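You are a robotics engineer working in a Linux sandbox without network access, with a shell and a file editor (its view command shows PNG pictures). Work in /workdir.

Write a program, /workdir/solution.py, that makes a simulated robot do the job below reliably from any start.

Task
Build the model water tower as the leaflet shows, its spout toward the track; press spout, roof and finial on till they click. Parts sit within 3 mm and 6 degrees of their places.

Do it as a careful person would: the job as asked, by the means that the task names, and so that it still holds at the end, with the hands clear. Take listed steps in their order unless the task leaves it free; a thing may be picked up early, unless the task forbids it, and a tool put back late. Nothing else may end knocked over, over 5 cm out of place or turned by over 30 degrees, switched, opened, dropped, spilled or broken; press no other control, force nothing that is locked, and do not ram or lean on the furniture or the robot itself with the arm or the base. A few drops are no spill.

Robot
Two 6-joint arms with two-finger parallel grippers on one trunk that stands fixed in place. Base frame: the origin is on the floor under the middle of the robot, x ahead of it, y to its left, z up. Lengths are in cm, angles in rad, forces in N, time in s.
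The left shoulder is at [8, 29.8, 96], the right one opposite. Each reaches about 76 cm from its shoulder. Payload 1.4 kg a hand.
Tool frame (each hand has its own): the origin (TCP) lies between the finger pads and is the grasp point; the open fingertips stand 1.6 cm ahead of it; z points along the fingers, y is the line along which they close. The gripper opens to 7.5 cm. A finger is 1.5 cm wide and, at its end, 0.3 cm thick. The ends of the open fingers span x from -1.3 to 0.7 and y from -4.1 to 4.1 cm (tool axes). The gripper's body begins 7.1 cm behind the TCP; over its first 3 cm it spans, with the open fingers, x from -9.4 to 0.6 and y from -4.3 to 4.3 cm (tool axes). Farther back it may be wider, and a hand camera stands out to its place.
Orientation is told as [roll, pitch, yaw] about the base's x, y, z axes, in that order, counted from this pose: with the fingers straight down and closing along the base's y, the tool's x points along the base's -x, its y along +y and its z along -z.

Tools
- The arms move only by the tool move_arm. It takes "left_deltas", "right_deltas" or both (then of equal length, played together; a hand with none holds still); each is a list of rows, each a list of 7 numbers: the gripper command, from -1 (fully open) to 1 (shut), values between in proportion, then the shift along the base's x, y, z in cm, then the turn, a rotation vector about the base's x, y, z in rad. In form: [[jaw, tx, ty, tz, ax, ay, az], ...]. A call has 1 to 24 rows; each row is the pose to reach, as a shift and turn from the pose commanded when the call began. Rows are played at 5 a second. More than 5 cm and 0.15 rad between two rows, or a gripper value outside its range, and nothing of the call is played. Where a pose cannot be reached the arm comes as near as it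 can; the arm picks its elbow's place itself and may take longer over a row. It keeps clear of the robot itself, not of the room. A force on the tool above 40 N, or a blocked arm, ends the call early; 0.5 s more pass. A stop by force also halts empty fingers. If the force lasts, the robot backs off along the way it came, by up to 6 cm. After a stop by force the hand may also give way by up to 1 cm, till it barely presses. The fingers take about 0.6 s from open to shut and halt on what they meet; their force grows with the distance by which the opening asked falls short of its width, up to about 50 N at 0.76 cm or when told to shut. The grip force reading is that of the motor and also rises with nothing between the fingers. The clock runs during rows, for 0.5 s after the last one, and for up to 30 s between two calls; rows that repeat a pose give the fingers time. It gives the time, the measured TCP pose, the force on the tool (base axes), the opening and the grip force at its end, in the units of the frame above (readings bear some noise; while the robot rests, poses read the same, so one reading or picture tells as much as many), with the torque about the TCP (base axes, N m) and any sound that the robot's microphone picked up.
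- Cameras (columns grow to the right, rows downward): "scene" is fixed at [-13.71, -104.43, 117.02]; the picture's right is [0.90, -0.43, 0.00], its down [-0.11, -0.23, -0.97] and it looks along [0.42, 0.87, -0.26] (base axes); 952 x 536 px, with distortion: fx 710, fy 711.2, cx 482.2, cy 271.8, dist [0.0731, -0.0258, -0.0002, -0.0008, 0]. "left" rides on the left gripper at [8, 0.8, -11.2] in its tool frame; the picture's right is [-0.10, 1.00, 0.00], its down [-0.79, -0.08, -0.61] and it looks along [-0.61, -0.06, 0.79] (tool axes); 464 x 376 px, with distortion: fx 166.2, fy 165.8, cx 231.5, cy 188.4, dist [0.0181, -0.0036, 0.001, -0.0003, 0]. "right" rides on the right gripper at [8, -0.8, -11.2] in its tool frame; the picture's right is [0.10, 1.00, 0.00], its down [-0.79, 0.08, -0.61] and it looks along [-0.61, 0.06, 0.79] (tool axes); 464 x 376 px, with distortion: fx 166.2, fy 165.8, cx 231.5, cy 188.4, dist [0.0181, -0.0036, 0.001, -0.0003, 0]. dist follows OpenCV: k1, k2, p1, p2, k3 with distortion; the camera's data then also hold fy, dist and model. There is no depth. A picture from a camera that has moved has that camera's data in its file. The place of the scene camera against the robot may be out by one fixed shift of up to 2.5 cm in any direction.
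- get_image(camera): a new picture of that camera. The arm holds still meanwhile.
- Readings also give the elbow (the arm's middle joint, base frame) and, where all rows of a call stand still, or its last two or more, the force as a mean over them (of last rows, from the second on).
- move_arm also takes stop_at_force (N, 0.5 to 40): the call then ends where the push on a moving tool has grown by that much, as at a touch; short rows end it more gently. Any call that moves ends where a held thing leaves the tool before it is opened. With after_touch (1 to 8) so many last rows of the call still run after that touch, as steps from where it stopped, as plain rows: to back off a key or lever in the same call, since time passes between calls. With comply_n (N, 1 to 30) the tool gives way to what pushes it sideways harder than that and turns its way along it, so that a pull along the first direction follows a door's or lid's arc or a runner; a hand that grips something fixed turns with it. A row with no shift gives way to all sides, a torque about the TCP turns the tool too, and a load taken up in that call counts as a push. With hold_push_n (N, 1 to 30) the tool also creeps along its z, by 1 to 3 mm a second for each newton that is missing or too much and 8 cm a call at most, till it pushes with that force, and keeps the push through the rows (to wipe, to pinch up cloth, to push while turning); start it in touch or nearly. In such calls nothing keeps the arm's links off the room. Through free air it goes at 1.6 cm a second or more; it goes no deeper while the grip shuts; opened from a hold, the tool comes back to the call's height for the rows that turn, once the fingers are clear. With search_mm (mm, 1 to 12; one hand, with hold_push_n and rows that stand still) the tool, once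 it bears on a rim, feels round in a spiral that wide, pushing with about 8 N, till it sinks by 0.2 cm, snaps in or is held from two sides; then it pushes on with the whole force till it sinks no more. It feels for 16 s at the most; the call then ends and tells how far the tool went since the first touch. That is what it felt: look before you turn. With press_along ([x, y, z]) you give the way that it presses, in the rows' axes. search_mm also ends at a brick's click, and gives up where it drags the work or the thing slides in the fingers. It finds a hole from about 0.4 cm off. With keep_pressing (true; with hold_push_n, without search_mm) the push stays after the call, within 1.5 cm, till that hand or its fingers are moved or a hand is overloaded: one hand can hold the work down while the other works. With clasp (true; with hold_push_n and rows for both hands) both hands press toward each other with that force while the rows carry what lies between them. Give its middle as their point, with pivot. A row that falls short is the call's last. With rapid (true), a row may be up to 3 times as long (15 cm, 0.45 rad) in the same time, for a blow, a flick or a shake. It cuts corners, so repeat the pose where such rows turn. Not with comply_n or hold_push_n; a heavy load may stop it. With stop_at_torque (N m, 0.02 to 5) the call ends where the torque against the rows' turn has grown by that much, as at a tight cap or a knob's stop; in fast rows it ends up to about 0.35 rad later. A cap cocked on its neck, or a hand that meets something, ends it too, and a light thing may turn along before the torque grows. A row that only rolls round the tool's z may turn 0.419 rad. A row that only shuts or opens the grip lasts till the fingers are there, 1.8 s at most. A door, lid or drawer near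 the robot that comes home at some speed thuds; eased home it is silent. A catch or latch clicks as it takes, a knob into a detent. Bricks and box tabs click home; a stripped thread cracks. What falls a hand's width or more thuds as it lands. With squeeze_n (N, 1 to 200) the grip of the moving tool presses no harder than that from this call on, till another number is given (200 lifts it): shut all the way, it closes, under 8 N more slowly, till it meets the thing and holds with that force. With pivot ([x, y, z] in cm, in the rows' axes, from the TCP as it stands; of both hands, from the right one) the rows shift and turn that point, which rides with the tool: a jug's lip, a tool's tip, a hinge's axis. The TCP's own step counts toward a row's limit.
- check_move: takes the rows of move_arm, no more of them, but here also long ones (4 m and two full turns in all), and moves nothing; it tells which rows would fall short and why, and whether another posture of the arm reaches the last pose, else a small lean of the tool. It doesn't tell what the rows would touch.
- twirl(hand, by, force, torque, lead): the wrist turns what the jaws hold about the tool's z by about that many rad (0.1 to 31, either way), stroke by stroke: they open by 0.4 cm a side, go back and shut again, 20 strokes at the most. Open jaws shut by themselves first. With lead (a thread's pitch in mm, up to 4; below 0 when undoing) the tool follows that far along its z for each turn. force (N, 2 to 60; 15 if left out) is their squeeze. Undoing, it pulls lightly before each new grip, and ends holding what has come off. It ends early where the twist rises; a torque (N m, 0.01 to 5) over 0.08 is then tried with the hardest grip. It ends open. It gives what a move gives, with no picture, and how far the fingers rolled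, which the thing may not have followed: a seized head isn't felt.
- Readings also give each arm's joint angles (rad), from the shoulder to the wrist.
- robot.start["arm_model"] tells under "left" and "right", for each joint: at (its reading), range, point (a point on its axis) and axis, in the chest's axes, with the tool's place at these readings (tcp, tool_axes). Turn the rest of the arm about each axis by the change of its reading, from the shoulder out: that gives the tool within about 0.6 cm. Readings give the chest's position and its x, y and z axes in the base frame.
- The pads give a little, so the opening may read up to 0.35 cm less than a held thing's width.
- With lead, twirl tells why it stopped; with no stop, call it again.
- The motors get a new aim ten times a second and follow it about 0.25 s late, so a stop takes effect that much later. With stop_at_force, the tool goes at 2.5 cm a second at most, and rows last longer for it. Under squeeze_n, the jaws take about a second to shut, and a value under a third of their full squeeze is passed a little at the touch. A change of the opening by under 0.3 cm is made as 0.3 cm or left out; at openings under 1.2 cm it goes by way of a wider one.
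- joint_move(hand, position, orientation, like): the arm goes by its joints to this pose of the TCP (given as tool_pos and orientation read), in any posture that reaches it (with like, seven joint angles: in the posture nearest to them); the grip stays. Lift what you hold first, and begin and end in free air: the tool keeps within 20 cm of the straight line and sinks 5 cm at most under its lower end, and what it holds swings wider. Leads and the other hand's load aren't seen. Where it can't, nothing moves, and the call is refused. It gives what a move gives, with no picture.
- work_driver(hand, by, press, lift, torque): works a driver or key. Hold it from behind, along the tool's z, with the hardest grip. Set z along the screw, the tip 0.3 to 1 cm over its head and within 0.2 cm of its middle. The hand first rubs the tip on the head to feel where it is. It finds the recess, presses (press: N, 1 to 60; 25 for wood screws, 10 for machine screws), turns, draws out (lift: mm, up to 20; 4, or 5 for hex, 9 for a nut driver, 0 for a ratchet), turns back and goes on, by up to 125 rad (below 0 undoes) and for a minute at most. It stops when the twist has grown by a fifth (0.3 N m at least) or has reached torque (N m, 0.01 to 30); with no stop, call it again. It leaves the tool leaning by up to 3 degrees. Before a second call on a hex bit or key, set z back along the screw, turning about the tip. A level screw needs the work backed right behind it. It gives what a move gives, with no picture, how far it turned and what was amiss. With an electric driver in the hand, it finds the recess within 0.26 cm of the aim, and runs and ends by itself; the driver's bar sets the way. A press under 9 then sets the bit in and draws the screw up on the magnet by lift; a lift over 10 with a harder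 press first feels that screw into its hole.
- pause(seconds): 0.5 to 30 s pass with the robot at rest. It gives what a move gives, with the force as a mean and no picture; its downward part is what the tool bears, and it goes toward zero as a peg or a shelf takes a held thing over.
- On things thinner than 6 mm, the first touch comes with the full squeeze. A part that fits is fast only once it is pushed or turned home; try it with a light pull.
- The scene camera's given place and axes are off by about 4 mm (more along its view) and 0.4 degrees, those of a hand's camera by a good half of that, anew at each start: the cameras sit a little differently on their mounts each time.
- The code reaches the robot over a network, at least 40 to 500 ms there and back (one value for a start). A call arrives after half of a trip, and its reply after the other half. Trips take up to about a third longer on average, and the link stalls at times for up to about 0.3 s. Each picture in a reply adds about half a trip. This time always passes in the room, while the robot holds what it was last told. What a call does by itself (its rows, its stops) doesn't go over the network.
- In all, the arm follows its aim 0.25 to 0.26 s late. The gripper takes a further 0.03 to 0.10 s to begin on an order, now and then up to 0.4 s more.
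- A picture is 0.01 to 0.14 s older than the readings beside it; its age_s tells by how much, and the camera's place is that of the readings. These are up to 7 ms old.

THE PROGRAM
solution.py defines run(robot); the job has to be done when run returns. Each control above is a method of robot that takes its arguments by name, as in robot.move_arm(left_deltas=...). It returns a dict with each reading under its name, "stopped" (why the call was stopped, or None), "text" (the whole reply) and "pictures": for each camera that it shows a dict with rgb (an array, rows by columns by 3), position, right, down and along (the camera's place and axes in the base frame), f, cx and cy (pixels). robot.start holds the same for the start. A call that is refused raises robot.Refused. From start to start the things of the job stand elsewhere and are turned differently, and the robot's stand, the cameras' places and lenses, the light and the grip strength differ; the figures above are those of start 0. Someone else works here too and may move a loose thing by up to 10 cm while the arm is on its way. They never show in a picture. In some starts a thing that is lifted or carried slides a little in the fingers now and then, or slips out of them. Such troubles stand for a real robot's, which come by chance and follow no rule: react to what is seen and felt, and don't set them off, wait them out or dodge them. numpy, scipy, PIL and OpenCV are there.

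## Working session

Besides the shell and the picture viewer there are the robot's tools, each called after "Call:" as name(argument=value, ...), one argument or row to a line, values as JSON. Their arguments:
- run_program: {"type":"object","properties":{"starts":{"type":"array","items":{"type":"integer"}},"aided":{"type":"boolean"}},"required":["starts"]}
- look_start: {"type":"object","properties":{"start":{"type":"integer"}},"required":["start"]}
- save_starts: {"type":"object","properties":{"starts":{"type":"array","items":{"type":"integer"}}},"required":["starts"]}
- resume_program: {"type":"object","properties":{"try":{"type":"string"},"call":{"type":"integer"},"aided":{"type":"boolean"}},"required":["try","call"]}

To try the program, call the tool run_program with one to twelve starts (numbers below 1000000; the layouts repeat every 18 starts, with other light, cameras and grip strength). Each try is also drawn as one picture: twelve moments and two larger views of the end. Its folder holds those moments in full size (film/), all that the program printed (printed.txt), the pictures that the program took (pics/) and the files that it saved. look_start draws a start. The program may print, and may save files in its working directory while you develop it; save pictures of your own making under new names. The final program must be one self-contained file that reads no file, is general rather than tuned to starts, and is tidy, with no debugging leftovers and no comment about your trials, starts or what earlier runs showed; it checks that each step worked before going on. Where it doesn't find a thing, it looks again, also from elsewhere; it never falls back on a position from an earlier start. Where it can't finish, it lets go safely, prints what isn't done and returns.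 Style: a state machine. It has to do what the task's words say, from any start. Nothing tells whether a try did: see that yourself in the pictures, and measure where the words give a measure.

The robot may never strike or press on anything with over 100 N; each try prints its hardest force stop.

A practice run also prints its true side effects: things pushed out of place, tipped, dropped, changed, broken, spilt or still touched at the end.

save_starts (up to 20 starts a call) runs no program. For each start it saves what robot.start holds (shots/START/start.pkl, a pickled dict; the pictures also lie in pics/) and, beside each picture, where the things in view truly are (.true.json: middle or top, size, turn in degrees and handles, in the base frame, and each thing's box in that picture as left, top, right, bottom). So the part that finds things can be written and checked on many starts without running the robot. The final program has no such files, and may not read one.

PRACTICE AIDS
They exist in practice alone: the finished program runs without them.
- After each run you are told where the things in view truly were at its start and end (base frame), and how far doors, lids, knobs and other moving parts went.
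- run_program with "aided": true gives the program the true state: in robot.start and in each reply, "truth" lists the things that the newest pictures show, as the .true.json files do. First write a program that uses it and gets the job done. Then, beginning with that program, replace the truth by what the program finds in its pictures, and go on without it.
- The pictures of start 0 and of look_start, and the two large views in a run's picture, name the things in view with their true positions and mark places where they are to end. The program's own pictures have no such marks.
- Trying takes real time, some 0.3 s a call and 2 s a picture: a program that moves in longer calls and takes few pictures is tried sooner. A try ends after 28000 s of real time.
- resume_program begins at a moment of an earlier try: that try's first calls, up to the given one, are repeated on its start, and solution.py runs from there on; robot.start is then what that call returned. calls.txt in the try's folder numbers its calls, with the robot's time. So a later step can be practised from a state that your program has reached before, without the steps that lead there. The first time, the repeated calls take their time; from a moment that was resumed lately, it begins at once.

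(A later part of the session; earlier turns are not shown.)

```bash
cd /workdir; cat src/f_move.py src/g_grasp.py
```

```text
from e_world import *
import copy
import itertools
from scipy.sparse.csgraph import dijkstra
from scipy.spatial.distance import cdist

# ----------------------------------------------------------------------------
# Keeping clear, and getting from one pose to another
# ----------------------------------------------------------------------------
ROBOT_PLATE = Shape(9).box((-20, 18.5), 84, (74, 85.5), BLACK, 0).done()
JOINT_SWEEP = np.array([40, 35, 30, 22, 18, 10])
LINK_RADII = np.array([4.4] * 6 + [4.2] * 6 + [3.8, 3.6, 4.1, 3.5])


def link_spheres(points, axes, T, wrist_in_tool):
    """The middles of spheres that cover the upper arm, the forearm and the wrist."""
    shoulder, elbow, pitch = points[1:4]
    crook = elbow + 4.5 * np.cross(unit(pitch - elbow), axes[1])
    wrist = apply(T, wrist_in_tool)
    return np.vstack([np.linspace(shoulder, elbow, 6), np.linspace(crook, pitch, 6), wrist, (wrist + pitch) / 2,
                      wrist - 5.6 * axes[4], (wrist + pitch) / 2 - 4 * axes[4]])


class Room:
    """What one arm has to keep clear of. With partner, that includes the other arm where it now stands."""

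    def __init__(self, world, arm, but=(), partner=True):
        other = world.other(arm)
        self.arm, self.wall, self.floor = arm, world.wall, TABLE_Z
        self.things = [(ROBOT_PLATE, np.eye(4))] + [(b.shape, b.pose) for b in world.known(but)
                                                    if not b.holder or (partner and b.holder is other)]
        self.spheres = np.zeros((0, 3))
        if partner:
            self.add_arm(other, other.q, other.width)

    def add_arm(self, other, q, width):
        points, axes, T = other.chain(q)
        self.spheres = np.vstack([self.spheres, link_spheres(points, axes, T, other.kin.wrist_in_tool)])
        self.things.append((hand_shape(round(width, 1), True), T))

    def clearance(self, q, width, load=None):
        """The least distance of the arm at the joint readings q from anything; load is a part and its grip."""
        joints, axes, T = self.arm.chain(q)
        links = link_spheres(joints, axes, T, self.arm.kin.wrist_in_tool)
        local, radii = HAND_POINTS + np.outer(HAND_SIDES * width / 2, Y), HAND_RADII
        if load:
            local = np.vstack([local, apply(load[1], load[0].skin[::2])])
            radii = np.pad(radii, (0, len(local) - len(radii)), constant_values=0.1)
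        hand = apply(T, local)
        points, radii = np.vstack([hand, links[3:]]), np.r_[radii, LINK_RADII[3:]]
        least = min((points[:, 2] - radii).min() - self.floor, self.wall - (points[:, 1] + radii).max())
        low, high = points.min(0) - 7, points.max(0) + 7
        for shape, place in self.things:
            middle = apply(place, shape.centre)
            if (middle + shape.radius > low).all() and (middle - shape.radius < high).all():
                least = min(least, (shape.distance(place, points) - radii).min())
        least = min(least, (cdist(hand[::3], links[:10]) - LINK_RADII[:10]).min() + 1)
        if len(self.spheres):
            apart = cdist(points, self.spheres).reshape(len(points), -1, len(LINK_RADII)) - LINK_RADII
            least = min(least, (apart.min((1, 2)) - radii).min() - 0.5)
        return float(least)

    def path(self, start, goal, width, load, rng):
        """Joint readings from start to goal, between which straight runs of the joints keep clear; else None."""
        arm, weight = self.arm, JOINT_SWEEP
        ends = np.array([start, goal])
        room = np.array([self.clearance(q, width, load) for q in ends])
        checked = {}

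        def free(q):
            key = tuple(q.round(3))
            if key not in checked:
                away = np.linalg.norm((ends - q) * weight, axis=1)
                need = min(2.2, (np.minimum(0.6 * room, room - 0.1) + 0.12 * away).min())
                checked[key] = self.clearance(q, width, load) >= need
            return checked[key]

        def open_way(a, b):
            n = math.ceil(norm((b - a) * weight) / 1.5) + 1
            return all(free(q) for q in np.linspace(a, b, n + 1)[1:-1][rng.permutation(n - 1)])

        nodes, shut = [start, goal], set()
        tools = [arm.chain(q)[2] for q in ends]
        for effort in (0, 30, 150):
            vias = [shifted(T, up * Z - back * T[:3, 2]) for T in tools
                    for up, back in ((4, 0), (0, 4), (0, 9), (9, 0), (6, 6), (16, 0), (14, 8))] if not effort else []
            for _ in range(effort):
                T = arm.chain(start + (goal - start) * rng.uniform(-0.1, 1.1, 6))[2]
                vias.append(nudged(T, rng.normal(size=6) * [6, 6, 6, 0.3, 0.3, 0.4] + [-4, 0, 10, 0, 0, 0]))
            nodes += [q for q in (arm.joints(T, 0.03) for T in vias) if q is not None and free(q)]
            cost = cdist(nodes * weight, nodes * weight) + 6
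            for _ in range(200):
                for i, j in shut:
                    cost[i, j] = cost[j, i] = 0
                before = dijkstra(cost, indices=0, return_predecessors=True)[1]
                if before[1] < 0:
                    break
                route = [1]
                while route[0]:
                    route.insert(0, before[route[0]])
                blocked = next(((i, j) for i, j in zip(route, route[1:]) if not open_way(nodes[i], nodes[j])), None)
                if blocked is None:
                    return [nodes[i] for i in route]
                shut.add(blocked)


def backed(T, distance):
    return shifted(T, -distance * T[:3, 2])


def eased(at_share, fastest=4.0):
    """Poses along at_share(0..1), slow at both ends and with no step too long for a row."""
    n = 1
    while True:
        s = np.arange(n + 1) / n
        poses = [at_share(share) for share in 0.3 * s + 0.7 * s * s * (3 - 2 * s)]
        steps = np.array([gap(a, b) for a, b in zip(poses, poses[1:])])
        over = max(np.linalg.norm(steps[:, :3], axis=1).max() / fastest, np.linalg.norm(steps[:, 3:], axis=1).max() / 0.135)
        if over <= 1:
            return poses[1:]
        n = max(n + 1, int(n * over * 0.9))


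class Mover(World):
    """The world with the moves that go through free air."""

    def __init__(self, robot):
        super().__init__(robot)
        self.wall, self.snapped = max(47.0, self.arms[0].tool[1, 3] + 8), False

    def send(self, arm, poses, **options):
        reply = arm.play(poses, **options)
        self.moved(arm)
        self.snapped |= "snap" in reply["text"]
        if arm.load and (arm.width < arm.load_width - 0.4 or arm.width < 0.04):
            body = arm.load
            self.let_go(body)
            body.T = body.T if body.base else None
            raise Missing(body)
        if reply["stopped"]:
            raise Trouble("the %s arm was stopped: %s" % (arm.name, reply["stopped"]))

    def command(self, arm, T):
        """The pose that the motors should read for the tool to be truly at T."""
        q = arm.joints(T, -0.02)
        if q is None:
            raise Trouble("the %s arm cannot reach there" % arm.name)
        return arm.kin.forward(q)

    def straight(self, arm, T, fastest=1.0):
        start, goal = arm.sent, self.command(arm, T)
        self.send(arm, eased(lambda s: between(start, goal, s), fastest))

    def set_jaws(self, arm, opening, **options):
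        arm.opening = min(opening, OPEN)
        self.send(arm, [arm.sent] * 3, **options)

    def load_of(self, arm):
        return (arm.load.part, arm.load.T) if arm.load else None

    def travel(self, arm, T, opening=None):
        """Takes the tool to T along a clear way; the other arm steps aside if it must."""
        goal, load, other = arm.joints(T, -0.02), self.load_of(arm), self.other(arm)
        if goal is None:
            raise Trouble("the %s arm cannot reach there" % arm.name)
        width = max(arm.width, opening or 0)
        for last in (False, True):
            room = Room(self, arm)
            hemmed = room.clearance(goal, width, load) < min(1.0, Room(self, arm, partner=False).clearance(goal, width, load) - 0.01)
            route = None if hemmed and not last else room.path(arm.q, goal, width, load, self.rng)
            if route is not None or last or other.load:
                break
            self.park(other)
        if route is None:
            raise Trouble("no clear way for the %s arm" % arm.name)
        for a, b in zip(route, route[1:]):
            if b is route[-1] and opening is not None:
                arm.opening = min(opening, OPEN)
            self.send(arm, eased(lambda s: arm.kin.forward(a + (b - a) * s), 3.0 if load else 4.0))
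        miss = gap(arm.read, arm.sent)
        if norm(miss[:3]) > 1.5 or norm(miss[3:]) > 0.06:
            arm.sent = arm.read
            raise Trouble("the %s arm fell short" % arm.name)

    def park(self, arm):
        T = pose(HAND_DOWN, [29, 31 * arm.side, 100])
        if norm(gap(arm.tool, T)) > 2:
            self.travel(arm, T)

    def approach(self, arm, T, bodies, opening=None):
        """On a long way to T, halts short of it to see that the bodies have not been moved meanwhile."""
        halt = shifted(backed(T, 5), 3 * Z)
        q, width = arm.joints(halt, 0.03), max(arm.width, opening or 0)
        far = norm(arm.tool[:3, 3] - T[:3, 3]) > 6
        if far and q is not None and Room(self, arm).clearance(q, width, self.load_of(arm)) > 1.5:
            self.travel(arm, halt, opening)
            self.expect([arm], bodies)

    def expect(self, arms, bodies):
        views = self.look(arms, bodies)
        for body in bodies:
            if absent(views, body):
                raise Trouble("the %s has slid in the fingers" % body.name) if body.holder else Missing(body)
        return views

    # -- where to look from
    def promise(self, arm, camera, body, anchors, point):
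        """The information that the arm's camera is likely to give, from the pose camera, on a nudge of the body
        about point: against the anchors, if there are any."""
        view, other = copy.copy(arm.lens), self.other(arm)
        view.T = camera
        hands = [(hand_shape(round(other.width, 1), True), other.tool, 0.3),
                 (hand_shape(round(arm.width, 1) if arm.load else OPEN), camera @ inv(arm.mount), 0.12)]
        infos = [Edges(view, each.shape, each.pose, self.scene([each]), hands).promise(each.pose, point)
                 + 0.01 * np.eye(6) for each in [body] + anchors]
        return np.linalg.inv(np.linalg.inv(infos[0]) + np.linalg.inv(sum(infos[1:]))) if anchors else infos[0]

    def viewpoint(self, room, body, anchors, point, cameras, rises):
        """A tool pose, clear in the room, whose view from one of these rises above the level best adds to
        what the cameras (pairs of arm and pose) tell of the body near point."""
        arm, options, axis = room.arm, [], body.pose[:3, 2]
        known = np.linalg.inv(spread(0.3, 0.1)) + sum(self.promise(*each, body, anchors, point) for each in cameras)
        known[3:, 3:] += 1e4 * body.part.round * np.outer(axis, axis)
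        weights = np.array([1, 1, 0.5, 2, 2, 2])
        for azimuth, rise in itertools.product(np.arange(16) * np.pi / 8, rises):
            ray, info = rot(Z * azimuth) @ rot(Y * rise) @ X, None
            turns = [rot(ray * roll) @ turn_onto([0, -0.42, 1], ray) for roll in np.arange(8) * np.pi / 4]
            for reach in (16, 20, 25, 32):
                tools = np.array([pose(R, point - ray * reach) for R in turns]) @ inv(arm.mount)
                tools = tools[arm.slack(tools) > 0.06]
                if len(tools) and info is None:
                    info = self.promise(arm, pose(turns[0], point - ray * 20), body, anchors, point)
                for T in tools:
                    doubt = weights @ np.linalg.inv(known + info * (20 / reach) ** 3).diagonal()
                    options.append((math.log(doubt) + 0.003 * norm((arm.joints(T) - arm.q) * JOINT_SWEEP), T))
        options.sort(key=lambda option: option[0])
        return next((T for _, T in options if room.clearance(arm.joints(T), OPEN) > 2.0), None)

    def close_view(self, body, views, rises, focus=(), anchors=(), floor=TABLE_Z):
        """The view that adds most to these views of the body, by the nearest free hand, which keeps above floor."""
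        cameras = [(view.arm, view.T) for view in views]
        for arm in sorted(self.arms, key=lambda arm: norm(body.centre - arm.foot[:3, 3])):
            room = Room(self, arm, partner=bool(self.other(arm).load))
            room.floor = floor
            T = None if arm.load else self.viewpoint(room, body, list(anchors), body.centre, cameras, rises)
            if T is not None:
                self.travel(arm, T, OPEN)
                return self.look([arm], focus)[0]
        raise Trouble("no hand can get a close look at the %s" % body.name)

    def overview(self, shaken):
        """Views of the whole table from above; with shaken, from somewhat other places."""
        views = []
        for arm, (outer, inner) in zip(self.arms, ((32, 10), (-30, -8))):
            self.park(self.other(arm))
            for x, y, lean in ((35, outer, 0), (47, outer, 0.35), (47, inner, 0.35), (35, inner, 0)):
                yaw = 0.6 * math.atan2(y - arm.foot[1, 3], x - arm.foot[0, 3])
                T = pose(rot(Z * yaw) @ rot(-Y * lean) @ HAND_DOWN, [x, y, 90])
                T = nudged(T, shaken * self.rng.uniform([-5, -7, 0, -0.2, -0.1, -0.5], [1, 7, 3, 0.2, 0.1, 0.5]))
                room, load = Room(self, arm), self.load_of(arm)
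                for place in (shifted(T, up * Z) for up in (0, 3, 6, 9, 12)):
                    q = arm.joints(place, 0.03)
                    if q is not None and room.clearance(q, OPEN, load) > 2.5:
                        self.travel(arm, place, None if load else OPEN)
                        views.append(self.photograph(arm))
                        break
        return views
from f_move import *
from scipy import ndimage

# ----------------------------------------------------------------------------
# Which hand takes a part how, and where it must be set down on the way to change the grip
# ----------------------------------------------------------------------------
STAND_OFF = 3.5
LIFT = 2.5 * Z
STEEP = -0.8
HAND_CORNERS = hand_shape(3.0, True).vertices


@lru_cache(maxsize=None)
def grips_of(part):
    """All ways to hold a part: the tool's pose in the part's frame, the width there, and a cost."""
    found = []
    for point, axis, width, cost in part.pinches:
        mirrored = len(part.twins) > 1 and not point[0] and not axis[2]
        for closing in [axis] if mirrored else [axis, -axis]:
            for lean in np.radians([0] if part.round and axis[2] else np.arange(-180, 180, 6)):
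                fingers = rot(closing * lean) @ (X if axis[2] else -Z)
                for depth, extra in ((0.6, 0.0), (1.2, 0.6), (1.45, 4.0 if part.round else 1.8)):
                    T = pose(tool_axes(closing, fingers), point - depth * fingers)
                    if hand_shape(width + 0.3).distance(T, part.skin).min() > 0.04:
                        found.append((T, width, cost + extra))
    return found


def press_grips(part):
    """The grips that are steep enough to bear down on a fitted part. The spout stands on the platform's overhang,
    which would tip: it is pinched home instead, with one finger on its top and the other under the deck's edge."""
    if part is not SPOUT:
        return [(T, width, cost + 6 * (1 + T[2, 2])) for T, width, cost in grips_of(part) if T[2, 2] < STEEP - 0.05]
    found, top, edge = [], np.array([0, 0.57, 3.0]), np.array([0, -0.7, -0.93])
    for tilt, swing, sense in itertools.product((0.32, 0.45, 0.58, 0.71), np.radians(np.arange(-78, 79, 6)), (1, -1)):
        axis, ahead = rot(-tilt * X) @ Z, rot(-tilt * X) @ Y
        R = tool_axes(sense * axis, rot(swing * axis) @ ahead)
        span = (top - edge) @ R
        across = 0.05 - max(span[0], 0)
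        on_finger = [across, -span[1] / 2, min(0.8, 1.6 + 1.2 * across)]
        found.append((pose(R, edge + 0.1 * Z - R @ on_finger), abs(span[1]), 12 * (tilt - 0.32) ** 2 + 0.5 * swing ** 2))
    return found


class Ground:
    """The height of the table, with the things of a scene on it, between two corners."""

    def __init__(self, scene, low, high):
        self.low, grid = np.array(low), np.mgrid[low[0]:high[0]:0.5, low[1]:high[1]:0.5].transpose(1, 2, 0)
        self.points = np.dstack([grid, np.full(grid.shape[:2], TABLE_Z)])
        eye = self.points.mean((0, 1)) + 5000 * Z
        rays = unit(self.points.reshape(-1, 3) - eye)
        for shape, T in scene:
            top = eye[2] + rays[:, 2] * shape.cast(T, eye, rays)[0]
            self.points[..., 2] = np.maximum(self.points[..., 2], top.reshape(grid.shape[:2]))

    def lift(self, part, poses):
        """How far the part must be raised from each pose to lie on the ground."""
        points = part.skin[::len(part.skin) // 60 + 1] @ poses[:, :3, :3].transpose(0, 2, 1) + poses[:, None, :3, 3]
        under = lookup(self.points[..., 2].T, (points[..., :2] - self.low) / 0.5, cv2.INTER_NEAREST)
        return np.percentile(under - points[..., 2], 97, axis=1)


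class Spot:
    """A pose T at which a part is taken or left; entry is the shift by which it comes and goes.

    cost[arm, grip, twin] starts as a hopeful guess and is made exact, where needed, by verify.
    """

    def __init__(self, plan, T, entry=LIFT, toll=0.0):
        self.plan, self.T, self.entry, self.toll = plan, T, entry, toll
        self.tools = tools = T @ plan.twins[None] @ plan.grips[:, None]
        backed, raised = tools.copy(), tools.copy()
        backed[..., :3, 3] -= STAND_OFF * tools[..., :3, 2]
        raised[..., :3, 3] += entry
        lean = np.arccos(np.clip(-tools[..., 2, 2], -1, 1))
        above = lean < 1.7
        above[above] = (tools[above][:, 2, :3] @ HAND_CORNERS.T).min(-1) + tools[above][:, 2, 3] > TABLE_Z + 0.1
        self.cost = np.full((2,) + lean.shape, np.inf)
        for cost, arm in zip(self.cost, plan.arms):
            slack = arm.slack(np.stack([tools[above], backed[above], raised[above]])).min(0)
            cost[above] = np.where(slack > 0.05, 0.6 * lean[above] ** 2 + 5 * np.maximum(0.28 - slack, 0), np.inf)
            for hold in plan.failed:
                if hold.arm is arm and norm(hold.tool[:3, 3] - T[:3, 3]) < 15:
                    cost += 4 * np.exp(-((tools - hold.tool) ** 2 * [8, 8, 8, 0.1]).sum((-1, -2)))
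        self.openings = {}

    def verify(self, index):
        """Checks the hand against the part and what stands around, and picks how far it opens there."""
        plan, T = self.plan, self.tools[index[1:]]
        arm, room, grip, width = plan.arms[index[0]], plan.rooms[index[0]], plan.grips[index[1]], plan.widths[index[1]]
        cost, self.openings[index] = np.inf, None
        for margin in (0.85, 0.5, 0.3):
            opening = min(width + 2 * margin, OPEN)
            clear = min(hand_shape(round(opening, 2)).distance(backed(grip, back), plan.body.part.skin).min() + 0.1
                        for back in (0, 1, 2))
            for P, w in ((T, opening), (backed(T, STAND_OFF / 2), opening), (backed(T, STAND_OFF), opening),
                         (shifted(T, self.entry), width if self.entry.any() else opening)):
                if clear > 0.08:
                    clear = min(clear, room.clearance(arm.joints(P, -1), w))
            extra = 2.5 * max(0.7 - clear, 0) + (0.85 - margin) ** 2 + 2 * (clear < 0.2)
            if clear > 0.08 and extra < cost:
                cost, self.openings[index] = extra, opening
            if clear < -1 or clear > margin - 0.2:
                break
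        self.cost[index] += cost


class Hold:
    """One hand's grip on a part at a spot. The part lies there at spot.T @ twin, the tool at that @ grip."""

    def __init__(self, spot, index):
        plan = spot.plan
        self.spot, self.arm, self.twin = spot, plan.arms[index[0]], plan.twins[index[2]]
        self.grip, self.width = plan.grips[index[1]], plan.widths[index[1]]
        self.tool, self.opening = spot.tools[index[1:]], spot.openings[index]


class Plan:
    """The search for the holds (take, leave, take, leave, ...) that bring a body from where it lies or is held
    to another pose. It shuns those like the failed ones."""

    def __init__(self, world, body, failed, grips, lift=LIFT):
        self.world, self.body, self.arms, self.failed = world, body, world.arms, failed
        self.rooms = [Room(world, arm, [body], partner=False) for arm in world.arms]
        present = [(inv(body.T), body.holder.width, 0.0)] if body.holder else []
        self.grips, self.widths, self.costs = (np.array(column) for column in zip(*present + grips))
        self.twins = np.array(body.part.twins)
        self.source = Spot(self, body.pose, lift)
        if body.holder:
            index = (world.arms.index(body.holder), 0, 0)
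            self.source.cost[:] = np.inf
            self.source.cost[index], self.source.openings[index] = 0.0, None

    def to_seat(self, seat, entry):
        target = Spot(self, seat, entry)
        holds, cost = self.route([], 1, target)
        if cost > 6:
            stations = self.stations()
            for legs in (2, 3, 4):
                if cost > 5 * legs - 4:
                    holds, cost = min((holds, cost), self.route(stations, legs, target), key=lambda way: way[1])
        self.cost = cost  #DBG
        return holds

    def to_station(self):
        """The holds that bring the body to any free place; at worst it is left there turned as it is."""
        start, turn = self.source.cost.min(-1), pose(self.source.T[:3, :3])
        spots = sorted(self.stations(), key=lambda spot: spot.toll + (start + spot.cost.min(-1)).min())[:40]
        points = apply(turn, self.body.shape.vertices)
        under = np.append(points.mean(0)[:2], points[:, 2].min())
        spots += [Spot(self, shifted(turn, place - under + up * Z)) for up in (0, 1) for place in self.places()]
        return next(filter(None, (self.route([], 1, spot)[0] for spot in spots)), None)

    def in_place(self):
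        return self.route([], 1, self.source)[0]

    def places(self):
        """Level places on the table or a rack with the most room around them, far apart."""
        racks = [self.world.trestle_rack.centre[1], self.world.tank_rack.centre[1]]
        points = Ground(self.world.scene([self.body]), (20, min(racks) - 14), (70, max(racks) + 14)).points
        grid, height = points[..., :2], points[..., 2]
        offsets = np.hypot(*np.mgrid[-24:25, -24:25]) / 2
        under = offsets < self.body.shape.radius + 0.6
        level = ndimage.maximum_filter(height, footprint=under) - ndimage.minimum_filter(height, footprint=under) < 0.25
        crowd = ndimage.grey_dilation(height, structure=-0.3 * offsets) - height
        cost = np.where(level & (height < TABLE_Z + 2.3), crowd + 0.06 * np.abs(grid[..., 0] - 38), np.inf)
        cost[(grid[..., 0] < 27) | (grid[..., 0] > 56) | (np.abs(grid[..., 1] - np.mean(racks)) > np.ptp(racks) / 2 + 8)] = np.inf
        cost += 0.025 * np.abs(grid[..., 1]) + 1.0 * (height > TABLE_Z + 1.2)
        found = []
        while len(found) < 4 and cost.min() < np.inf:
            best = np.unravel_index(cost.argmin(), cost.shape)
            found.append(np.append(grid[best], height[best]))
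            cost[np.linalg.norm(grid - grid[best], axis=-1) < 11] = np.inf
        return found

    def stations(self):
        part, spots = self.body.part, []
        for place in self.places():
            for rest, margin in part.rests:
                upright = abs(rest[2, 2]) > 0.99
                toll = 3 + 0.25 / margin + (part.round and not upright) * part.shape.radius
                for yaw in np.arange(0, 2 * np.pi / (len(part.twins) if upright else 1) - 0.01, np.pi / 6):
                    spots.append(Spot(self, at(*place, yaw) @ rest, toll=toll))
        return spots

    def route(self, stations, legs, target):
        """The cheapest holds for so many carries, and their cost."""
        spots = [self.source] + stations + [target]
        best = np.array([spot.cost.min(-1).ravel() for spot in spots])
        tolls, grip_cost = np.array([spot.toll for spot in stations]), np.tile(self.costs, 2)
        regrip_cost = grip_cost.copy()
        if self.body.holder:
            regrip_cost[::len(self.grips)] = np.inf
        for _ in range(2500 if stations or legs == 1 else 0):
            held, trail = best[0] + grip_cost, []
            for _ in range(legs - 1):
                arriving = held + best[1:-1]
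                leaving = (arriving.min(1) + tolls)[:, None] + best[1:-1] + regrip_cost
                held = leaving.min(0)
                trail.append((arriving.argmin(1), leaving.argmin(0)))
            node = int((held + best[-1]).argmin())
            total = held[node] + best[-1, node]
            if total == np.inf:
                break
            steps = [(len(spots) - 1, node)]
            for came_by, came_from in trail[::-1]:
                station = came_from[node]
                steps += [(station + 1, node), (station + 1, came_by[station])]
                node = came_by[station]
            holds = []
            for i, node in [(0, node)] + steps[::-1]:
                index = divmod(int(node), len(self.grips))
                index += (int(spots[i].cost[index].argmin()),)
                if index not in spots[i].openings:
                    spots[i].verify(index)
                    best[i, node] = spots[i].cost[index[:2]].min()
                    break
                holds.append(Hold(spots[i], index))
            else:
                return holds, total
        return None, np.inf
```

```bash
cd /workdir; cat src/h_find.py
```

```text
from g_grasp import *
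from scipy.spatial.transform import Rotation

# ----------------------------------------------------------------------------
# Finding things: colours propose poses, edges confirm them
# ----------------------------------------------------------------------------
TONES = np.array([[1 / 3, 1, -0.5], [1 / 3, 0, 1], [1 / 3, -1, -0.5]], np.float32)


def tones(rgb):
    """Lightness, warmth and greenness, on scales that light and exposure only shift."""
    return np.log(np.asarray(rgb, np.float32) + 8) @ TONES


def misfit(seen, expected, shade, cast=0.035):
    """From 0 to 1: how unlike the tones seen are those expected, allowing that much for shade and colour cast."""
    off, cast = seen - expected, cast + 0.1 * np.abs(expected[..., 1])
    d = (off[..., 0] / shade) ** 2 + (off[..., 1] / cast) ** 2 + (2 * off[..., 2] / cast) ** 2
    return d / (d + 4)


def local_median(image, window):
    """The median of an image of tones, about zero, over so many pixels each way."""
    coded = np.clip(image[::2, ::2] * [80, 160, 320] + 128.5, 0, 255).astype(np.uint8)
    median = (cv2.medianBlur(coded, 2 * min(60, int(window / 4) + 1) + 1) - 128.0) / [80, 160, 320]
    return cv2.resize(median.astype(np.float32), image.shape[1::-1])


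class Tints:
    """A view's tones, and for each pixel how strange it is beside the known scene and beside its surroundings.
    size (cm) is that of the largest thing that is looked for."""

    def __init__(self, view, scene, hands, size):
        self.view = view
        uv = np.mgrid[0.5:view.size[0]:2, 0.5:view.size[1]:2].T
        rays, ground = view.rays(uv).reshape(-1, 3), view.on_level(uv, TABLE_Z)
        depth, colour, normal = cast_scene(scene, self.eye, rays)
        for shape, T, grow in hands:
            depth[np.isfinite(shape.cast(T, self.eye, rays, grow + 0.1)[0])] = 0
        self.depth, level = depth.reshape(uv.shape[:2]), tones(TABLE_GREY)
        expected = tones(shaded(np.where(np.isnan(colour), TABLE_GREY, colour), normal)).reshape(ground.shape)
        seen, free = tones(view.smooth), self.depth > 0
        small = cv2.resize(seen, free.shape[::-1], interpolation=cv2.INTER_AREA)
        table = (small - expected)[free & (np.abs(ground[..., :2] - [43, 3]) < [23, 38]).all(-1)]
        table = table if len(table) > 300 else (small - expected)[free]
        white = np.median(table[table[:, 1] < np.percentile(table[:, 1], 60)], 0)
        off, window = small - expected - white, 1.2 * size * self.scale
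        light = (white + local_median(off * (free & (np.abs(off[..., 1]) < 0.15))[..., None], window)).astype(np.float32)
        self.small = small - light
        self.strange = misfit(self.small, level + local_median((self.small - level) * free[..., None], window), 0.13)
        shade = np.where(np.abs(expected - level).max(-1) < 0.01, np.float32(0.13), np.float32(0.3))
        for step in ((0, 0), (0, 1), (0, -1), (1, 0), (-1, 0)):
            shifted_scene = np.roll(expected, step, (0, 1)), np.roll(shade, step, (0, 1))
            self.strange = np.minimum(self.strange, misfit(self.small, *shifted_scene))
        self.layers = np.dstack([seen - cv2.resize(light, view.size), cv2.resize(self.strange, view.size)])
        du, dv = view.du / (view.smooth + 20), view.dv / (view.smooth + 20)
        grain = np.dstack([(du * du - dv * dv).sum(2), 2 * (du * dv).sum(2)])
        self.ridges = cv2.GaussianBlur(grain / ((du * du + dv * dv).sum(2, keepdims=True) + 0.004), (0, 0), 1.1)

    @property
    def eye(self):
        return self.view.T[:3, 3]

    @property
    def scale(self):
        """Pixels for a centimetre on the table."""
        return self.view.focal[0] / max(self.eye[2] - TABLE_Z, 12)

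    def shows(self, points):
        """The points' pixels, and whether each is in sight."""
        uv = self.view.project(points)
        depth = lookup(self.depth, uv / 2 - 0.25, cv2.INTER_NEAREST)
        return uv, self.view.inside(uv, 0) & (depth > np.linalg.norm(points - self.eye, axis=-1) - 0.3)

    def blobs(self, colour, radius, points):
        """How much each point looks like the middle of a patch of that colour and radius."""
        gain = self.strange - np.minimum(misfit(self.small, tones(colour), 0.25),
                                         misfit(self.small, tones(np.multiply(colour, 0.5)), 0.3, 0.06))
        gain = np.maximum(gain, -0.1) * (self.depth > 0)
        uv, shown = self.shows(points)
        return lookup(cv2.GaussianBlur(gain.astype(np.float32), (0, 0), 0.25 * radius * self.scale), uv / 2 - 0.25) * shown

    def agreement(self, part, poses):
        """For each pose: how much better the part explains the pixels that it covers, and how many those are."""
        points, normals, colours = part.speckles
        turns = poses[:, :3, :3].transpose(0, 2, 1)
        points, normals = points @ turns + poses[:, None, :3, 3], normals @ turns
        back = self.eye - points
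        cover = (normals * back).sum(-1) * self.view.focal.prod() / (back * back).sum(-1) ** 1.5
        which, speckle = np.nonzero(cover > 0)
        uv, shown = self.shows(points[which, speckle])
        cover, layers = cover[which, speckle] * shown, lookup(self.layers, uv)
        facing = unit(normals[which, speckle])
        steep = np.minimum(1 - facing[:, 2], 1)
        gain = layers[:, 3] - misfit(layers[:, :3], tones(shaded(colours[speckle], facing)), 0.22 + 0.15 * steep,
                                     0.035 + 0.05 * steep)
        return np.array([np.bincount(which, weights, len(poses)) for weights in (gain * cover, cover)])

    def alignment(self, edges, poses):
        """For each pose: how many of the edges run along ridges of the picture."""
        step = len(edges.local) // 70 + 1
        uv = self.view.project(edges.local[::step] @ poses[:, :3, :3].transpose(0, 2, 1) + poses[:, None, :3, 3])
        nu, nv = edges.normals[::step].T
        along = (lookup(self.ridges, uv) * np.column_stack([nu * nu - nv * nv, 2 * nu * nv])).sum(-1)
        return (along * self.view.inside(uv)) @ edges.weights[::step] * step


def agreement(tints, part, poses):
    return np.hstack([sum(tint.agreement(part, poses[i:i + 500]) for tint in tints) for i in range(0, len(poses), 500)])


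def refine(tints, part, T, cov, rng, ground=None):
    """The pose near T, within the spread cov about the part's middle, whose colours and outline agree best."""
    root, centre = np.linalg.cholesky(cov + 1e-12 * np.eye(6)), part.shape.centre
    cover, outlines = agreement(tints, part, T[None])[1, 0], []
    for tint in tints:
        edges = Edges(tint.view, part.shape, T)
        edges.weights *= tint.shows(apply(T, edges.local))[1]
        outlines.append(edges)
    best = np.vstack([np.zeros(6), rng.normal(size=(249, 6)) * rng.uniform(0.4, 1.2, (249, 1))])
    for _ in range(8):
        nudges = best @ root.T
        poses = np.tile(np.eye(4), (len(best), 1, 1))
        poses[:, :3, :3] = Rotation.from_rotvec(nudges[:, 3:]).as_matrix() @ T[:3, :3]
        poses[:, :3, 3] = apply(T, centre) + nudges[:, :3] - poses[:, :3, :3] @ centre
        score = agreement(tints, part, poses)[0] - 0.004 * cover * (best ** 2).sum(1)
        score += 12 * sum(tint.alignment(edges, poses) for tint, edges in zip(tints, outlines))
        if ground:
            score -= 0.4 * cover * np.maximum(ground.lift(part, poses) - 0.1, 0)
        order = np.argsort(-score)[:20]
        elite = best[order]
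        scatter = np.linalg.cholesky(0.7 * np.cov(elite.T) + 1e-4 * np.eye(6))
        best = np.vstack([elite, np.repeat(elite[:10], 10, 0) + rng.normal(size=(100, 6)) @ scatter.T])
    return poses[order[0]]


class Finder(Mover):
    def tints(self, views, size, but=()):
        found = []
        for view in views:
            with self.recalling(view):
                found.append(Tints(view, self.scene(but), self.hands(view.arm), size))
        return found

    def clearest(self, tints, point, count):
        """So many of the views that show the point's surroundings, the nearest first; with no count, all views."""
        around = point + 1.5 * np.vstack([np.eye(3), -np.eye(3)[:2]])
        merits = [(tint.shows(around)[1].mean() / norm(point - tint.eye) ** 2, tint) for tint in tints]
        return [tint for merit, tint in sorted(merits, key=lambda pair: -pair[0])[:count] if merit > 0 or not count]

    def suspects(self, part, tints, ground):
        """For each place where the part's colour shows: the views of it, and likely poses there, the best first."""
        points, normals, colours = part.speckles
        main = (colours == part.shape.colours[0]).all(1)
        areas = np.linalg.norm(normals[main], axis=1)
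        anchor, radius = areas @ points[main] / areas.sum(), math.sqrt(areas.sum() / 16)
        rests = [shifted(T, -apply(T, anchor) * [1, 1, 0]) for T, _ in part.rests]
        rises = {round(apply(T, anchor)[2] / 1.5) * 1.5 or 0.8 for T in rests}
        spots = np.array([ground.points + rise * Z for rise in rises])
        heat = sum(tint.blobs(part.shape.colours[0], radius, spots) for tint in tints).max(0)
        if part.pinches and self.leaflet.T is not None:
            across, behind, _ = apply(inv(self.leaflet.T), ground.points).transpose(2, 0, 1)
            heat[(behind > -1.5) & (np.abs(across) < 22)] = 0
        steps = (0.2 * radius + 0.15) * np.vstack([np.zeros(3), ring(1, 0, 6), ring(2, 0, 12)])
        found, hottest = [], abs(heat.max())
        while len(found) < 6 and heat.max() > 0.25 * hottest:
            peak = ground.points[np.unravel_index(heat.argmax(), heat.shape)]
            heat[np.linalg.norm((ground.points - peak)[..., :2], axis=-1) < 1.5 * radius + 1.5] = 0
            seeing, seeds = self.clearest(tints, peak + Z, 3 if part.pinches else None), []
            for rest in rests if seeing else []:
                yaws = np.arange(0, 2 * np.pi / (len(part.twins) if abs(rest[2, 2]) > 0.99 else 1) - 0.01, np.pi / 10)
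                if part.faces_robot:
                    yaws = np.linspace(-0.6, 0.6, 5) - np.pi / 2
                poses = np.array([at(*(peak + step)[:2], 0, yaw) @ rest for yaw in yaws for step in steps])
                poses[:, 2, 3] += ground.lift(part, poses)
                score = agreement(seeing, part, poses)[0].reshape(len(yaws), -1)
                top = score.max(1) * (1.3 if rest[2, 2] > 0.9 else 1)
                seeds += [(top[i], poses[i * len(steps) + score[i].argmax()])
                          for i in np.flatnonzero((top >= np.roll(top, 1)) & (top >= np.roll(top, -1)))]
            found.append((seeing, [T for _, T in sorted(seeds, key=lambda seed: -seed[0])]))
        return found

    def confirm(self, body, tints):
        """Fits the body to the views in turn. Gives the share of its edges that were found, and a weight of evidence."""
        fits = []
        for tint in tints:
            with self.recalling(tint.view):
                cov = self.sighting(tint.view, body, body.centre)[1]
                vague = math.sqrt(np.trace(cov[:3, :3])) > 0.8
                hint = (refine([tint], body.part, body.pose, cov, self.rng), spread(0.5, 0.04)) if vague else None
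                fits.append(self.measure(tint.view, body, hint))
        found, count = sum(fit.count * fit.match * (1 if fit.good else 0.6) for fit in fits), sum(fit.count for fit in fits)
        gain, cover = agreement(tints, body.part, body.pose[None])[:, 0]
        self.notes.append((round(found - 0.3 * count + 0.05 * gain), body.name, body.centre, body.T[:3, 2], " ".join("%.2f/%.0f%s" % (f.match, f.count, "" if f.good else "!") for f in fits)))  #DBG
        return found / (count + 5) * (gain > 0.03 * cover), found - 0.3 * count + 0.05 * gain

    def ground(self, body, area):
        """What the body may lie on within the area (two corners)."""
        under = self.landmarks + self.stack(self.footing)[1:] if body.part.pinches else []
        return Ground([(each.shape, each.T) for each in self.known(self.stack(body)) if each in under], *area)

    def locate(self, body, views, area, seat=None):
        """Looks for the body where it is believed to be, in its seat, and within the area; tells whether it is found."""
        part, before, finds, tried = body.part, self.snapshot(), [(0.0, None)], []
        self.notes = []  #DBG
        tints, ground = self.tints(views, 7 if part.pinches else 22, self.stack(body)), self.ground(body, area)

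        def weigh(seeing, trust):
            match, merit = self.confirm(body, seeing)
            merit *= trust * (0.3 if any(norm(body.centre - decoy) < 2 for decoy in body.decoys) else 1)
            if match > 0.38 and ground.lift(part, body.T[None])[0] > -1.5:
                finds.append((merit, self.snapshot()))
            self.restore(before)
            return merit

        if body.T is not None:
            weigh(self.clearest(tints, body.centre, 4), 1.2)
            print("      believed", *self.notes[0])  #DBG
        if seat is not None:
            self.put(body, seat, spread(0.15, 0.03))
            weigh(self.clearest(tints, body.centre, 4), 1.2)
        if part.pinches:
            rough, fine = spread([0.1 * part.shape.radius + 0.1] * 2 + [0.3], 0.1), spread([0.3, 0.3, 0.2], 0.08)
        else:
            rough = spread([0.01 * part.shape.radius ** 2] * 2 + [0.01], [0.001, 0.001, 0.12])
            fine = spread([3, 3, 0.02], [0.001, 0.001, 0.1])
        places = self.suspects(part, tints, ground)
        merits = np.zeros(len(places))
        for turn, (i, (seeing, poses)) in itertools.product(range(10 if part.pinches else 4), enumerate(places)):
            weak = turn >= (2 if part.pinches else 1) and merits[i] < 0.5 * max(merit for merit, _ in finds)
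            if turn >= len(poses) or weak or (turn >= 4 and merits[i] <= 0):
                continue
            T = refine(seeing, part, poses[turn], rough, self.rng, ground)
            if not any(part.alike(T, other) for other in tried):
                tried.append(T)
                self.put(body, T, fine)
                merits[i] = max(merits[i], weigh(seeing, 1.15 if T[2, 2] > 0.9 else 1))
        best = max(finds, key=lambda find: find[0])[1]
        [print("      found" if best else "      NOT found", *note) for note in sorted(self.notes, key=lambda n: -n[0])[:2 * bool(part.pinches)]]  #DBG
        self.restore(best or before)
        return bool(best)

    def plug(self, body, base, T, cov):
        """Starts the body's estimate afresh, as plugged into base at the pose T."""
        self.put(body, T, spread(0, 0))
        self.rewrite(body.slot, self.body_rates(base, T[:3, 3]), 0)
        self.loosen(body, cov)
        body.base = base

    def rest(self, body):
        """Takes in that the body rests on level ground, where that agrees with what was seen of it."""
        part, T, middle = body.part, body.T, body.centre
        ups = np.array([T[:3, :3] @ twin[:3, :3] @ rest[2, :3] for rest, _ in part.rests for twin in part.twins])
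        R = turn_onto(ups[ups[:, 2].argmax()], Z) @ T[:3, :3]
        flat = pose(R, middle - R @ part.shape.centre)
        lowest, reach = apply(flat, part.shape.vertices)[:, 2].min(), part.shape.radius
        levels = self.ground(body, (middle[:2] - reach, middle[:2] + reach)).points[..., 2].ravel()
        flat[2, 3] += levels[np.abs(levels - lowest).argmin()] - lowest
        noise = spread([50, 50, 0.04], [0.015, 0.015, 5])
        noise[3:, 3:] += part.round * np.outer(T[:3, 2], T[:3, 2])
        A, H, off = carry(T[:3, 3] - middle), self.body_rates(body, T[:3, 3]), gap(T, flat)
        noise = A @ noise @ A.T
        print("      rest", body.name, carry(middle - T[:3, 3]) @ off, off @ np.linalg.solve(H @ self.cov @ H.T + noise, off))  #DBG
        if off @ np.linalg.solve(H @ self.cov @ H.T + noise, off) < 12:
            self.tie(body, None, flat, noise)

    def siding(self, view, casing):
        """The casing has fine lines all over its sides but for a plain band at its foot.
        Gives the view's evidence that it is believed the right way up (above zero) or upside down."""
        evidence = 0.0
        with self.recalling(view):
            eye, length = view.T[:3, 3], casing.shape.high[2]
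            along, across = np.mgrid[0.3:0.86:0.05, -0.7:0.71:0.07]
            for face in (casing.pose @ twin for twin in casing.part.twins):
                energies, areas = [], []
                for z in (along, length - along):
                    points = apply(face, np.dstack([np.ones_like(z), across, z]))
                    rays, reach = unit(points - eye).reshape(-1, 3), np.linalg.norm(points - eye, axis=-1).ravel()
                    shown = view.inside(view.project(points)).ravel() & (rays @ face[:3, 0] < -0.45)
                    for shape, T, *_ in self.scene([casing]) + self.hands(view.arm):
                        shown &= shape.cast(T, eye, rays, 0.15)[0] > reach - 0.4
                    below, on, above = (lookup(view.rgb, view.project(points + step * face[:3, 2]), cv2.INTER_CUBIC).sum(-1)
                                        for step in (-0.13, 0, 0.13))
                    dark = ndimage.gaussian_filter1d((below + above) / (2 * on + 1) - 1, 1.5, axis=1).ravel()
                    energies.append(np.mean(np.minimum(dark[shown] ** 2, 0.02)) if shown.mean() > 0.6 else np.nan)
                    areas.append(cv2.contourArea(view.project(points[[0, 0, -1, -1], [0, -1, -1, 0]]).astype(np.float32)))
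                if np.isfinite(energies).all():
                    print("      siding", np.sqrt(energies), np.round(areas))  #DBG
                    evidence += (energies[1] - energies[0]) / sum(energies) * min(areas) / 100
        return evidence
```

```bash
cd /workdir; cat src/i_hands.py
```

```text
from h_find import *

# ----------------------------------------------------------------------------
# The leaflet's steps
# ----------------------------------------------------------------------------
MOST_PRESSES = 4


class Step:
    """One part goes onto others: its origin comes to lie at point (in their frames), turned as the footing is.

    mouth is how deep the joint is, side where the part comes from, click whether it is pressed on.
    body is the one that has been put there, checked whether it was seen to sit, failed the holds that went wrong.
    """

    def __init__(self, world, part, onto, point, mouth, side=0.0, click=False):
        self.part, self.point, self.mouth, self.side, self.click = part, np.array(point, float), mouth, side, click
        self.footing, self.bases = world.footing, [body for body in world.bodies if body.part is onto]
        self.base = self.bases[0] if len(self.bases) == 1 else self.footing
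        self.anchors = list(dict.fromkeys(self.bases + [self.footing]))
        self.body, self.checked, self.clicked, self.presses, self.failed = None, False, False, 0, []

    @property
    def to_press(self):
        return self.click and not self.clicked and self.presses < MOST_PRESSES

    @property
    def done(self):
        return bool(self.body) and self.checked and not self.to_press

    @property
    def seat(self):
        return pose(self.footing.T[:3, :3], np.mean([apply(base.T, self.point) for base in self.bases], 0))

    @property
    def entry(self):
        return self.footing.T[:3, :3] @ [0, self.side, self.mouth + 1.7]

    def offset(self, body):
        """The nudge from the seat to the body, the part's symmetries apart."""
        off = min((gap(self.seat, body.pose @ twin) for twin in self.part.twins), key=lambda off: norm(off[3:]))
        return off * [1, 1, 1, 1, 1, not self.part.round]

    def sits(self, body):
        off, proud = self.offset(body), 0.15 * (self.click and not self.clicked)
        return norm(off[:2]) < 0.3 and -0.3 < off[2] < 0.25 + proud and norm(off[3:]) < 0.1 + proud

    def aims(self):
        """Where to aim the part beside its seat, try after try (cm, cm, rad of yaw): a widening spiral."""
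        vertices = self.part.shape.vertices
        foot = np.linalg.norm(vertices[vertices[:, 2] < 0.1], axis=1).max()
        yield from (np.zeros(3), np.zeros(3))
        for i in range(1, 15):
            yield np.r_[0.055 * math.sqrt(i) * rot(2.4 * i * Z)[:2, 0], 0.04 / foot * (i % 3 - 1)]


def leaflet_steps(world):
    return [Step(world, CASING, FOOTING, (0, 0, -0.8), 0.8),
            Step(world, BENT, FOOTING, (0, -2.1, -0.8), 0.8, side=-1.2),
            Step(world, BENT, FOOTING, (0, 2.1, -0.8), 0.8, side=1.2),
            Step(world, PLATFORM, BENT, (0, 0, BENT_HEIGHT), 0.62),
            Step(world, SPOUT, PLATFORM, (0, -3.9, 0.78), 0.87, click=True),
            Step(world, TANK, PLATFORM, (0, 0, 0.78), 0.72, side=0.6),
            Step(world, ROOF, TANK, (0, 0, 4.26), 0.7, click=True),
            Step(world, FINIAL, ROOF, (0, 0, 3.04), 0.46, click=True),
            Step(world, LADDER, FOOTING, (0, 3.7, -0.8), 0.8, side=1.2)]


# ----------------------------------------------------------------------------
# Taking a part, setting it down, fitting it and pressing it home
# ----------------------------------------------------------------------------
JOINT_STIFFNESS = np.array([300, 355, 320, 15, 15, 12]) * 100.0  # N cm / rad
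CLICK_FORCE = 30.0
OVERHANG = np.array([0, -2.5, 0])  # on the edge about which the platform tips under a load on the spout's peg
LOW_RISES = (0.3, 0.55, 0.85)


class Hands(Finder):
    def glide(self, arm, command, fastest):
        start = arm.sent
        self.send(arm, eased(lambda s: between(start, command, s), fastest) + [command])

    def steer(self, arm, T, fastest):
        """Moves the command by as much as the tool lacks of T."""
        self.glide(arm, nudged(arm.sent, gap(arm.tool, T)), fastest)

    def settle(self, arm, command):
        """Comes down to the command from a little above and from one side,
        which takes up the joints' play always the same way."""
        start, above = arm.sent, shifted(command, 0.25 * Z)
        aside = arm.kin.forward(arm.kin.inverse(above) + [0.007, 0, 0, 0, 0, 0])
        rows = [shifted(start, (above[2, 3] - start[2, 3]) * s * Z) for s in (0.5, 1) if start[2, 3] < above[2, 3] - 0.4]
        rows += eased(lambda s: between(rows[-1] if rows else start, aside, s), 0.8)
        self.send(arm, rows + [aside, above, shifted(command, 0.1 * Z), command, command])

    def unload(self, arm):
        self.glide(arm, shifted(arm.sent, max(arm.read[2, 3] - arm.sent[2, 3], 0) * Z), 0.5)

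    def withdraw(self, arm, opening, **options):
        self.set_jaws(arm, opening, **options)
        self.glide(arm, backed(arm.sent, STAND_OFF), 0.7)

    def keep_to(self, hold, tool):
        off = gap(hold.tool, tool)
        if norm(off[:3]) > 0.7 or norm(off[3:]) > 0.15:
            raise Outdated("the plan for the %s hand is out of date" % hold.arm.name)

    # -- taking and leaving
    def reach(self, body, hold):
        """Brings the open fingers to the hold, steering by the hand's pictures."""
        arm = hold.arm

        def goal():
            return body.pose @ hold.twin @ hold.grip

        def check():
            self.expect([arm], [body])
            self.keep_to(hold, goal())

        self.approach(arm, backed(goal(), STAND_OFF), [body], hold.opening)
        self.keep_to(hold, goal())
        self.travel(arm, backed(goal(), STAND_OFF), hold.opening)
        check()
        self.straight(arm, backed(goal(), 1.5))
        check()
        for _ in range(3):
            self.steer(arm, goal(), 0.6)
            check()
            print("  grasp error", gap(arm.tool, goal()))  #DBG
            if norm(gap(arm.tool, goal())[:3]) < 0.12:
                break

    def grasp(self, body, hold):
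        arm = hold.arm
        self.reach(body, hold)
        held, closing = inv(arm.tool) @ body.pose, (hold.twin @ hold.grip)[:3, 1]
        centred = pose(turn_onto(held[:3, :3] @ closing, Y)) @ held
        centred[1, 3] -= apply(centred @ hold.twin, hold.grip[:3, 3])[1]
        self.set_jaws(arm, 0, squeeze_n=15)
        self.set_jaws(arm, 0, squeeze_n=200)
        print("  shut", arm.width, hold.width, arm.force)  #DBG
        if not -0.4 < arm.width - hold.width < 0.2 or arm.width < 0.05:
            self.withdraw(arm, max(hold.opening, arm.width + 0.6))
            self.loosen(body, body.leeway)
            raise Trouble("the fingers did not shut on the %s as they should" % body.name)
        self.put(body, centred, spread([0.12, 0.05, 0.12], [0.02, 0.04, 0.02]), arm)

    def take(self, body, hold):
        self.grasp(body, hold)
        self.glide(hold.arm, shifted(hold.arm.sent, hold.spot.entry), 0.5)
        self.look([hold.arm], [body])

    def release(self, body, hold):
        self.unload(hold.arm)
        self.let_go(body)
        self.loosen(body, spread(0.08, 0.03))
        self.withdraw(hold.arm, hold.opening)

    def set_down(self, body, hold):
        arm = hold.arm

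        def tool(height):
            return shifted(hold.spot.T, height * Z) @ hold.twin @ inv(body.T)

        self.travel(arm, tool(2.5))
        self.look([arm], [body])
        self.keep_to(hold, tool(0))
        self.straight(arm, tool(0.6))
        self.look([arm], [body])
        self.settle(arm, nudged(arm.sent, gap(arm.tool, tool(0.25))))
        self.steer(arm, tool(-0.3), 0.15)
        print("  lowered", gap(arm.sent, arm.read)[:3], arm.force, gap(tool(0), arm.tool))  #DBG
        self.release(body, hold)

    # -- fitting
    def watch(self, arm, step, tools):
        """Brings the other arm's camera to where it best sees the held part over its seat,
        clear of this arm's tool poses to come."""
        other, joints = self.other(arm), [arm.joints(T, -1) for T in tools]
        room = Room(self, other)
        for q in joints:
            room.add_arm(arm, q, min(arm.width + 1.5, OPEN))
        with self.supposing({arm: (joints[0], arm.width)}):
            T = self.viewpoint(room, arm.load, step.anchors, step.seat[:3, 3] + step.mouth * Z, [(arm, arm.camera)],
                               LOW_RISES)
        if T is None:
            self.park(other)
        else:
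            self.travel(other, T, OPEN)

    def look_both(self, arm, bodies):
        return self.expect([self.other(arm), arm], bodies)

    def peck(self, arm, step, free):
        """Lowers the held part, which has so much free way to the joint's mouth; tells whether it went in."""
        hover, level = arm.sent, arm.read[2, 3]
        for over in (0.15, 0.4, 0.7):
            self.glide(arm, shifted(hover, -(free + over) * Z), 0.5)
            sunk = level - free - arm.read[2, 3]
            print("     over", over, "sunk %.2f" % sunk, arm.force)  #DBG
            if sunk > 0.3:
                self.glide(arm, shifted(hover, -(free + step.mouth + 0.3) * Z), 0.4)
                sunk = level - free - arm.read[2, 3]
                print("     home sunk %.2f" % sunk, arm.force)  #DBG
                return sunk > step.mouth - 0.25 - 0.1 * step.click
        return False

    def peck_lightly(self, arm, step, free):
        """The same over the platform's overhang, which gives way unfelt: there the pictures tell of a touch."""
        body, platform, hover, level = arm.load, self.platform, arm.sent, self.platform.T
        tipping = carry(platform.centre - apply(level, OVERHANG)) @ np.r_[0, 0, 0, level[:3, 0]]
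        for over in np.arange(0.05, step.mouth + 0.2, 0.12):
            self.glide(arm, shifted(hover, -(free + over) * Z), 0.2)
            self.loosen(platform, 0.06 ** 2 * np.outer(tipping, tipping))
            self.look_both(arm, [platform, body])
            tipped, sunk = gap(level, platform.T)[3:] @ tipping[3:], step.mouth - step.offset(body)[2]
            print("     over %.2f sunk %.2f tipped %.3f" % (over, sunk, tipped), arm.force)  #DBG
            if tipped > 0.05 or sunk > step.mouth - 0.25:
                break
        self.loosen(platform, (0.01 + tipped ** 2) * np.outer(tipping, tipping))
        self.tie(platform, None, level, spread(0.1, [0.01, 0.01, 0.03]))
        return sunk > 0.3

    def fit(self, body, hold, step):
        """Brings the held body over its seat and puts it in."""
        arm, both = hold.arm, step.bases + [body]

        def tool(shift, aim=np.zeros(3)):
            return nudged(step.seat, np.r_[shift + np.r_[aim[:2], 0], 0, 0, aim[2]]) @ hold.twin @ inv(body.T)

        def above(height, aim=np.zeros(3)):
            return tool((step.mouth + height) * Z, aim)

        def check():
            self.look_both(arm, both)
            self.keep_to(hold, tool(0 * Z))
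            if arm.read[2, 3] - arm.sent[2, 3] > 0.5:
                raise Trouble("the %s meets something above its seat" % body.name)

        self.sway(0.1)
        self.approach(arm, tool(step.entry), both)
        self.travel(arm, tool(step.entry))
        self.watch(arm, step, [above(0.3), backed(tool(0 * Z), STAND_OFF)])
        check()
        self.straight(arm, above(0.9))
        check()
        self.settle(arm, nudged(arm.sent, gap(arm.tool, above(0.45))))
        check()
        hover, last = nudged(arm.sent, gap(arm.tool, above(0.25))), np.zeros(3)
        for aim in step.aims():
            hover = nudged(hover, gap(above(0.25, last), above(0.25, aim)))
            for _ in range(5):
                self.settle(arm, hover)
                check()
                hover, last = nudged(hover, 0.6 * gap(arm.tool, above(0.25, aim))), aim
                print("  hover", aim, step.offset(body))  #DBG
                if norm(step.offset(body)[:2] - aim[:2]) < 0.08:
                    break
            peck = self.peck_lightly if step.part is SPOUT else self.peck
            went_in = peck(arm, step, step.offset(body)[2] - step.mouth)
            self.loosen(body, spread(0.02, 0.006))
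            self.loosen(self.footing, SLID / 100)
            self.sway(0.15)
            if went_in:
                return
        self.straight(arm, above(1.5))
        raise Trouble("the %s does not go in" % body.name)

    def straighten(self, arm, step):
        """With the top of the tower in hand, moves it till the trestle stands upright."""
        self.unload(arm)
        for _ in range(3):
            self.look([self.other(arm), arm], [self.platform] + step.bases)
            print("  lean %.2f" % self.lean)  #DBG
            if abs(self.lean) < 0.15:
                break
            self.glide(arm, shifted(arm.sent, -self.lean * self.footing.T[:3, 1]), 0.15)
            self.sway(self.lean)

    # -- pressing
    def bear(self, arm, point):
        """Bears straight down at point, harder and harder, till a click is heard; then eases off.
        Each joint is commanded as far beyond its place as it gives under that force."""
        start = arm.read

        def command(force):
            q = arm.kin.inverse(shifted(start, min(arm.read[2, 3] - start[2, 3], 0) * Z))
            points, axes, _ = arm.chain(q)
            return arm.kin.forward(q - force * np.cross(axes, point - points)[:, 2] / JOINT_STIFFNESS)

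        for force in np.arange(4, CLICK_FORCE + 4, 4):
            self.glide(arm, command(force), 0.4)
            drift = gap(start, arm.read)
            print("     bear", arm.name, force, arm.force, drift)  #DBG
            if self.snapped or arm.force[2] > CLICK_FORCE or norm(drift[:2]) > 0.7 or drift[2] < -2:
                break
        self.glide(arm, command(0), 0.4)
        self.sway(0.2)

    def pinch_home(self, body, hold):
        """Shuts the fingers on the body and what it stands on, harder and harder, till a click is heard."""
        self.reach(body, hold)
        for squeeze in (12, 25, 45):
            if not self.snapped:
                self.set_jaws(hold.arm, 0, squeeze_n=squeeze)
                print("     pinch", squeeze, hold.arm.width, hold.arm.force)  #DBG
        self.withdraw(hold.arm, hold.opening, squeeze_n=200)
        self.sway(0.3)
```

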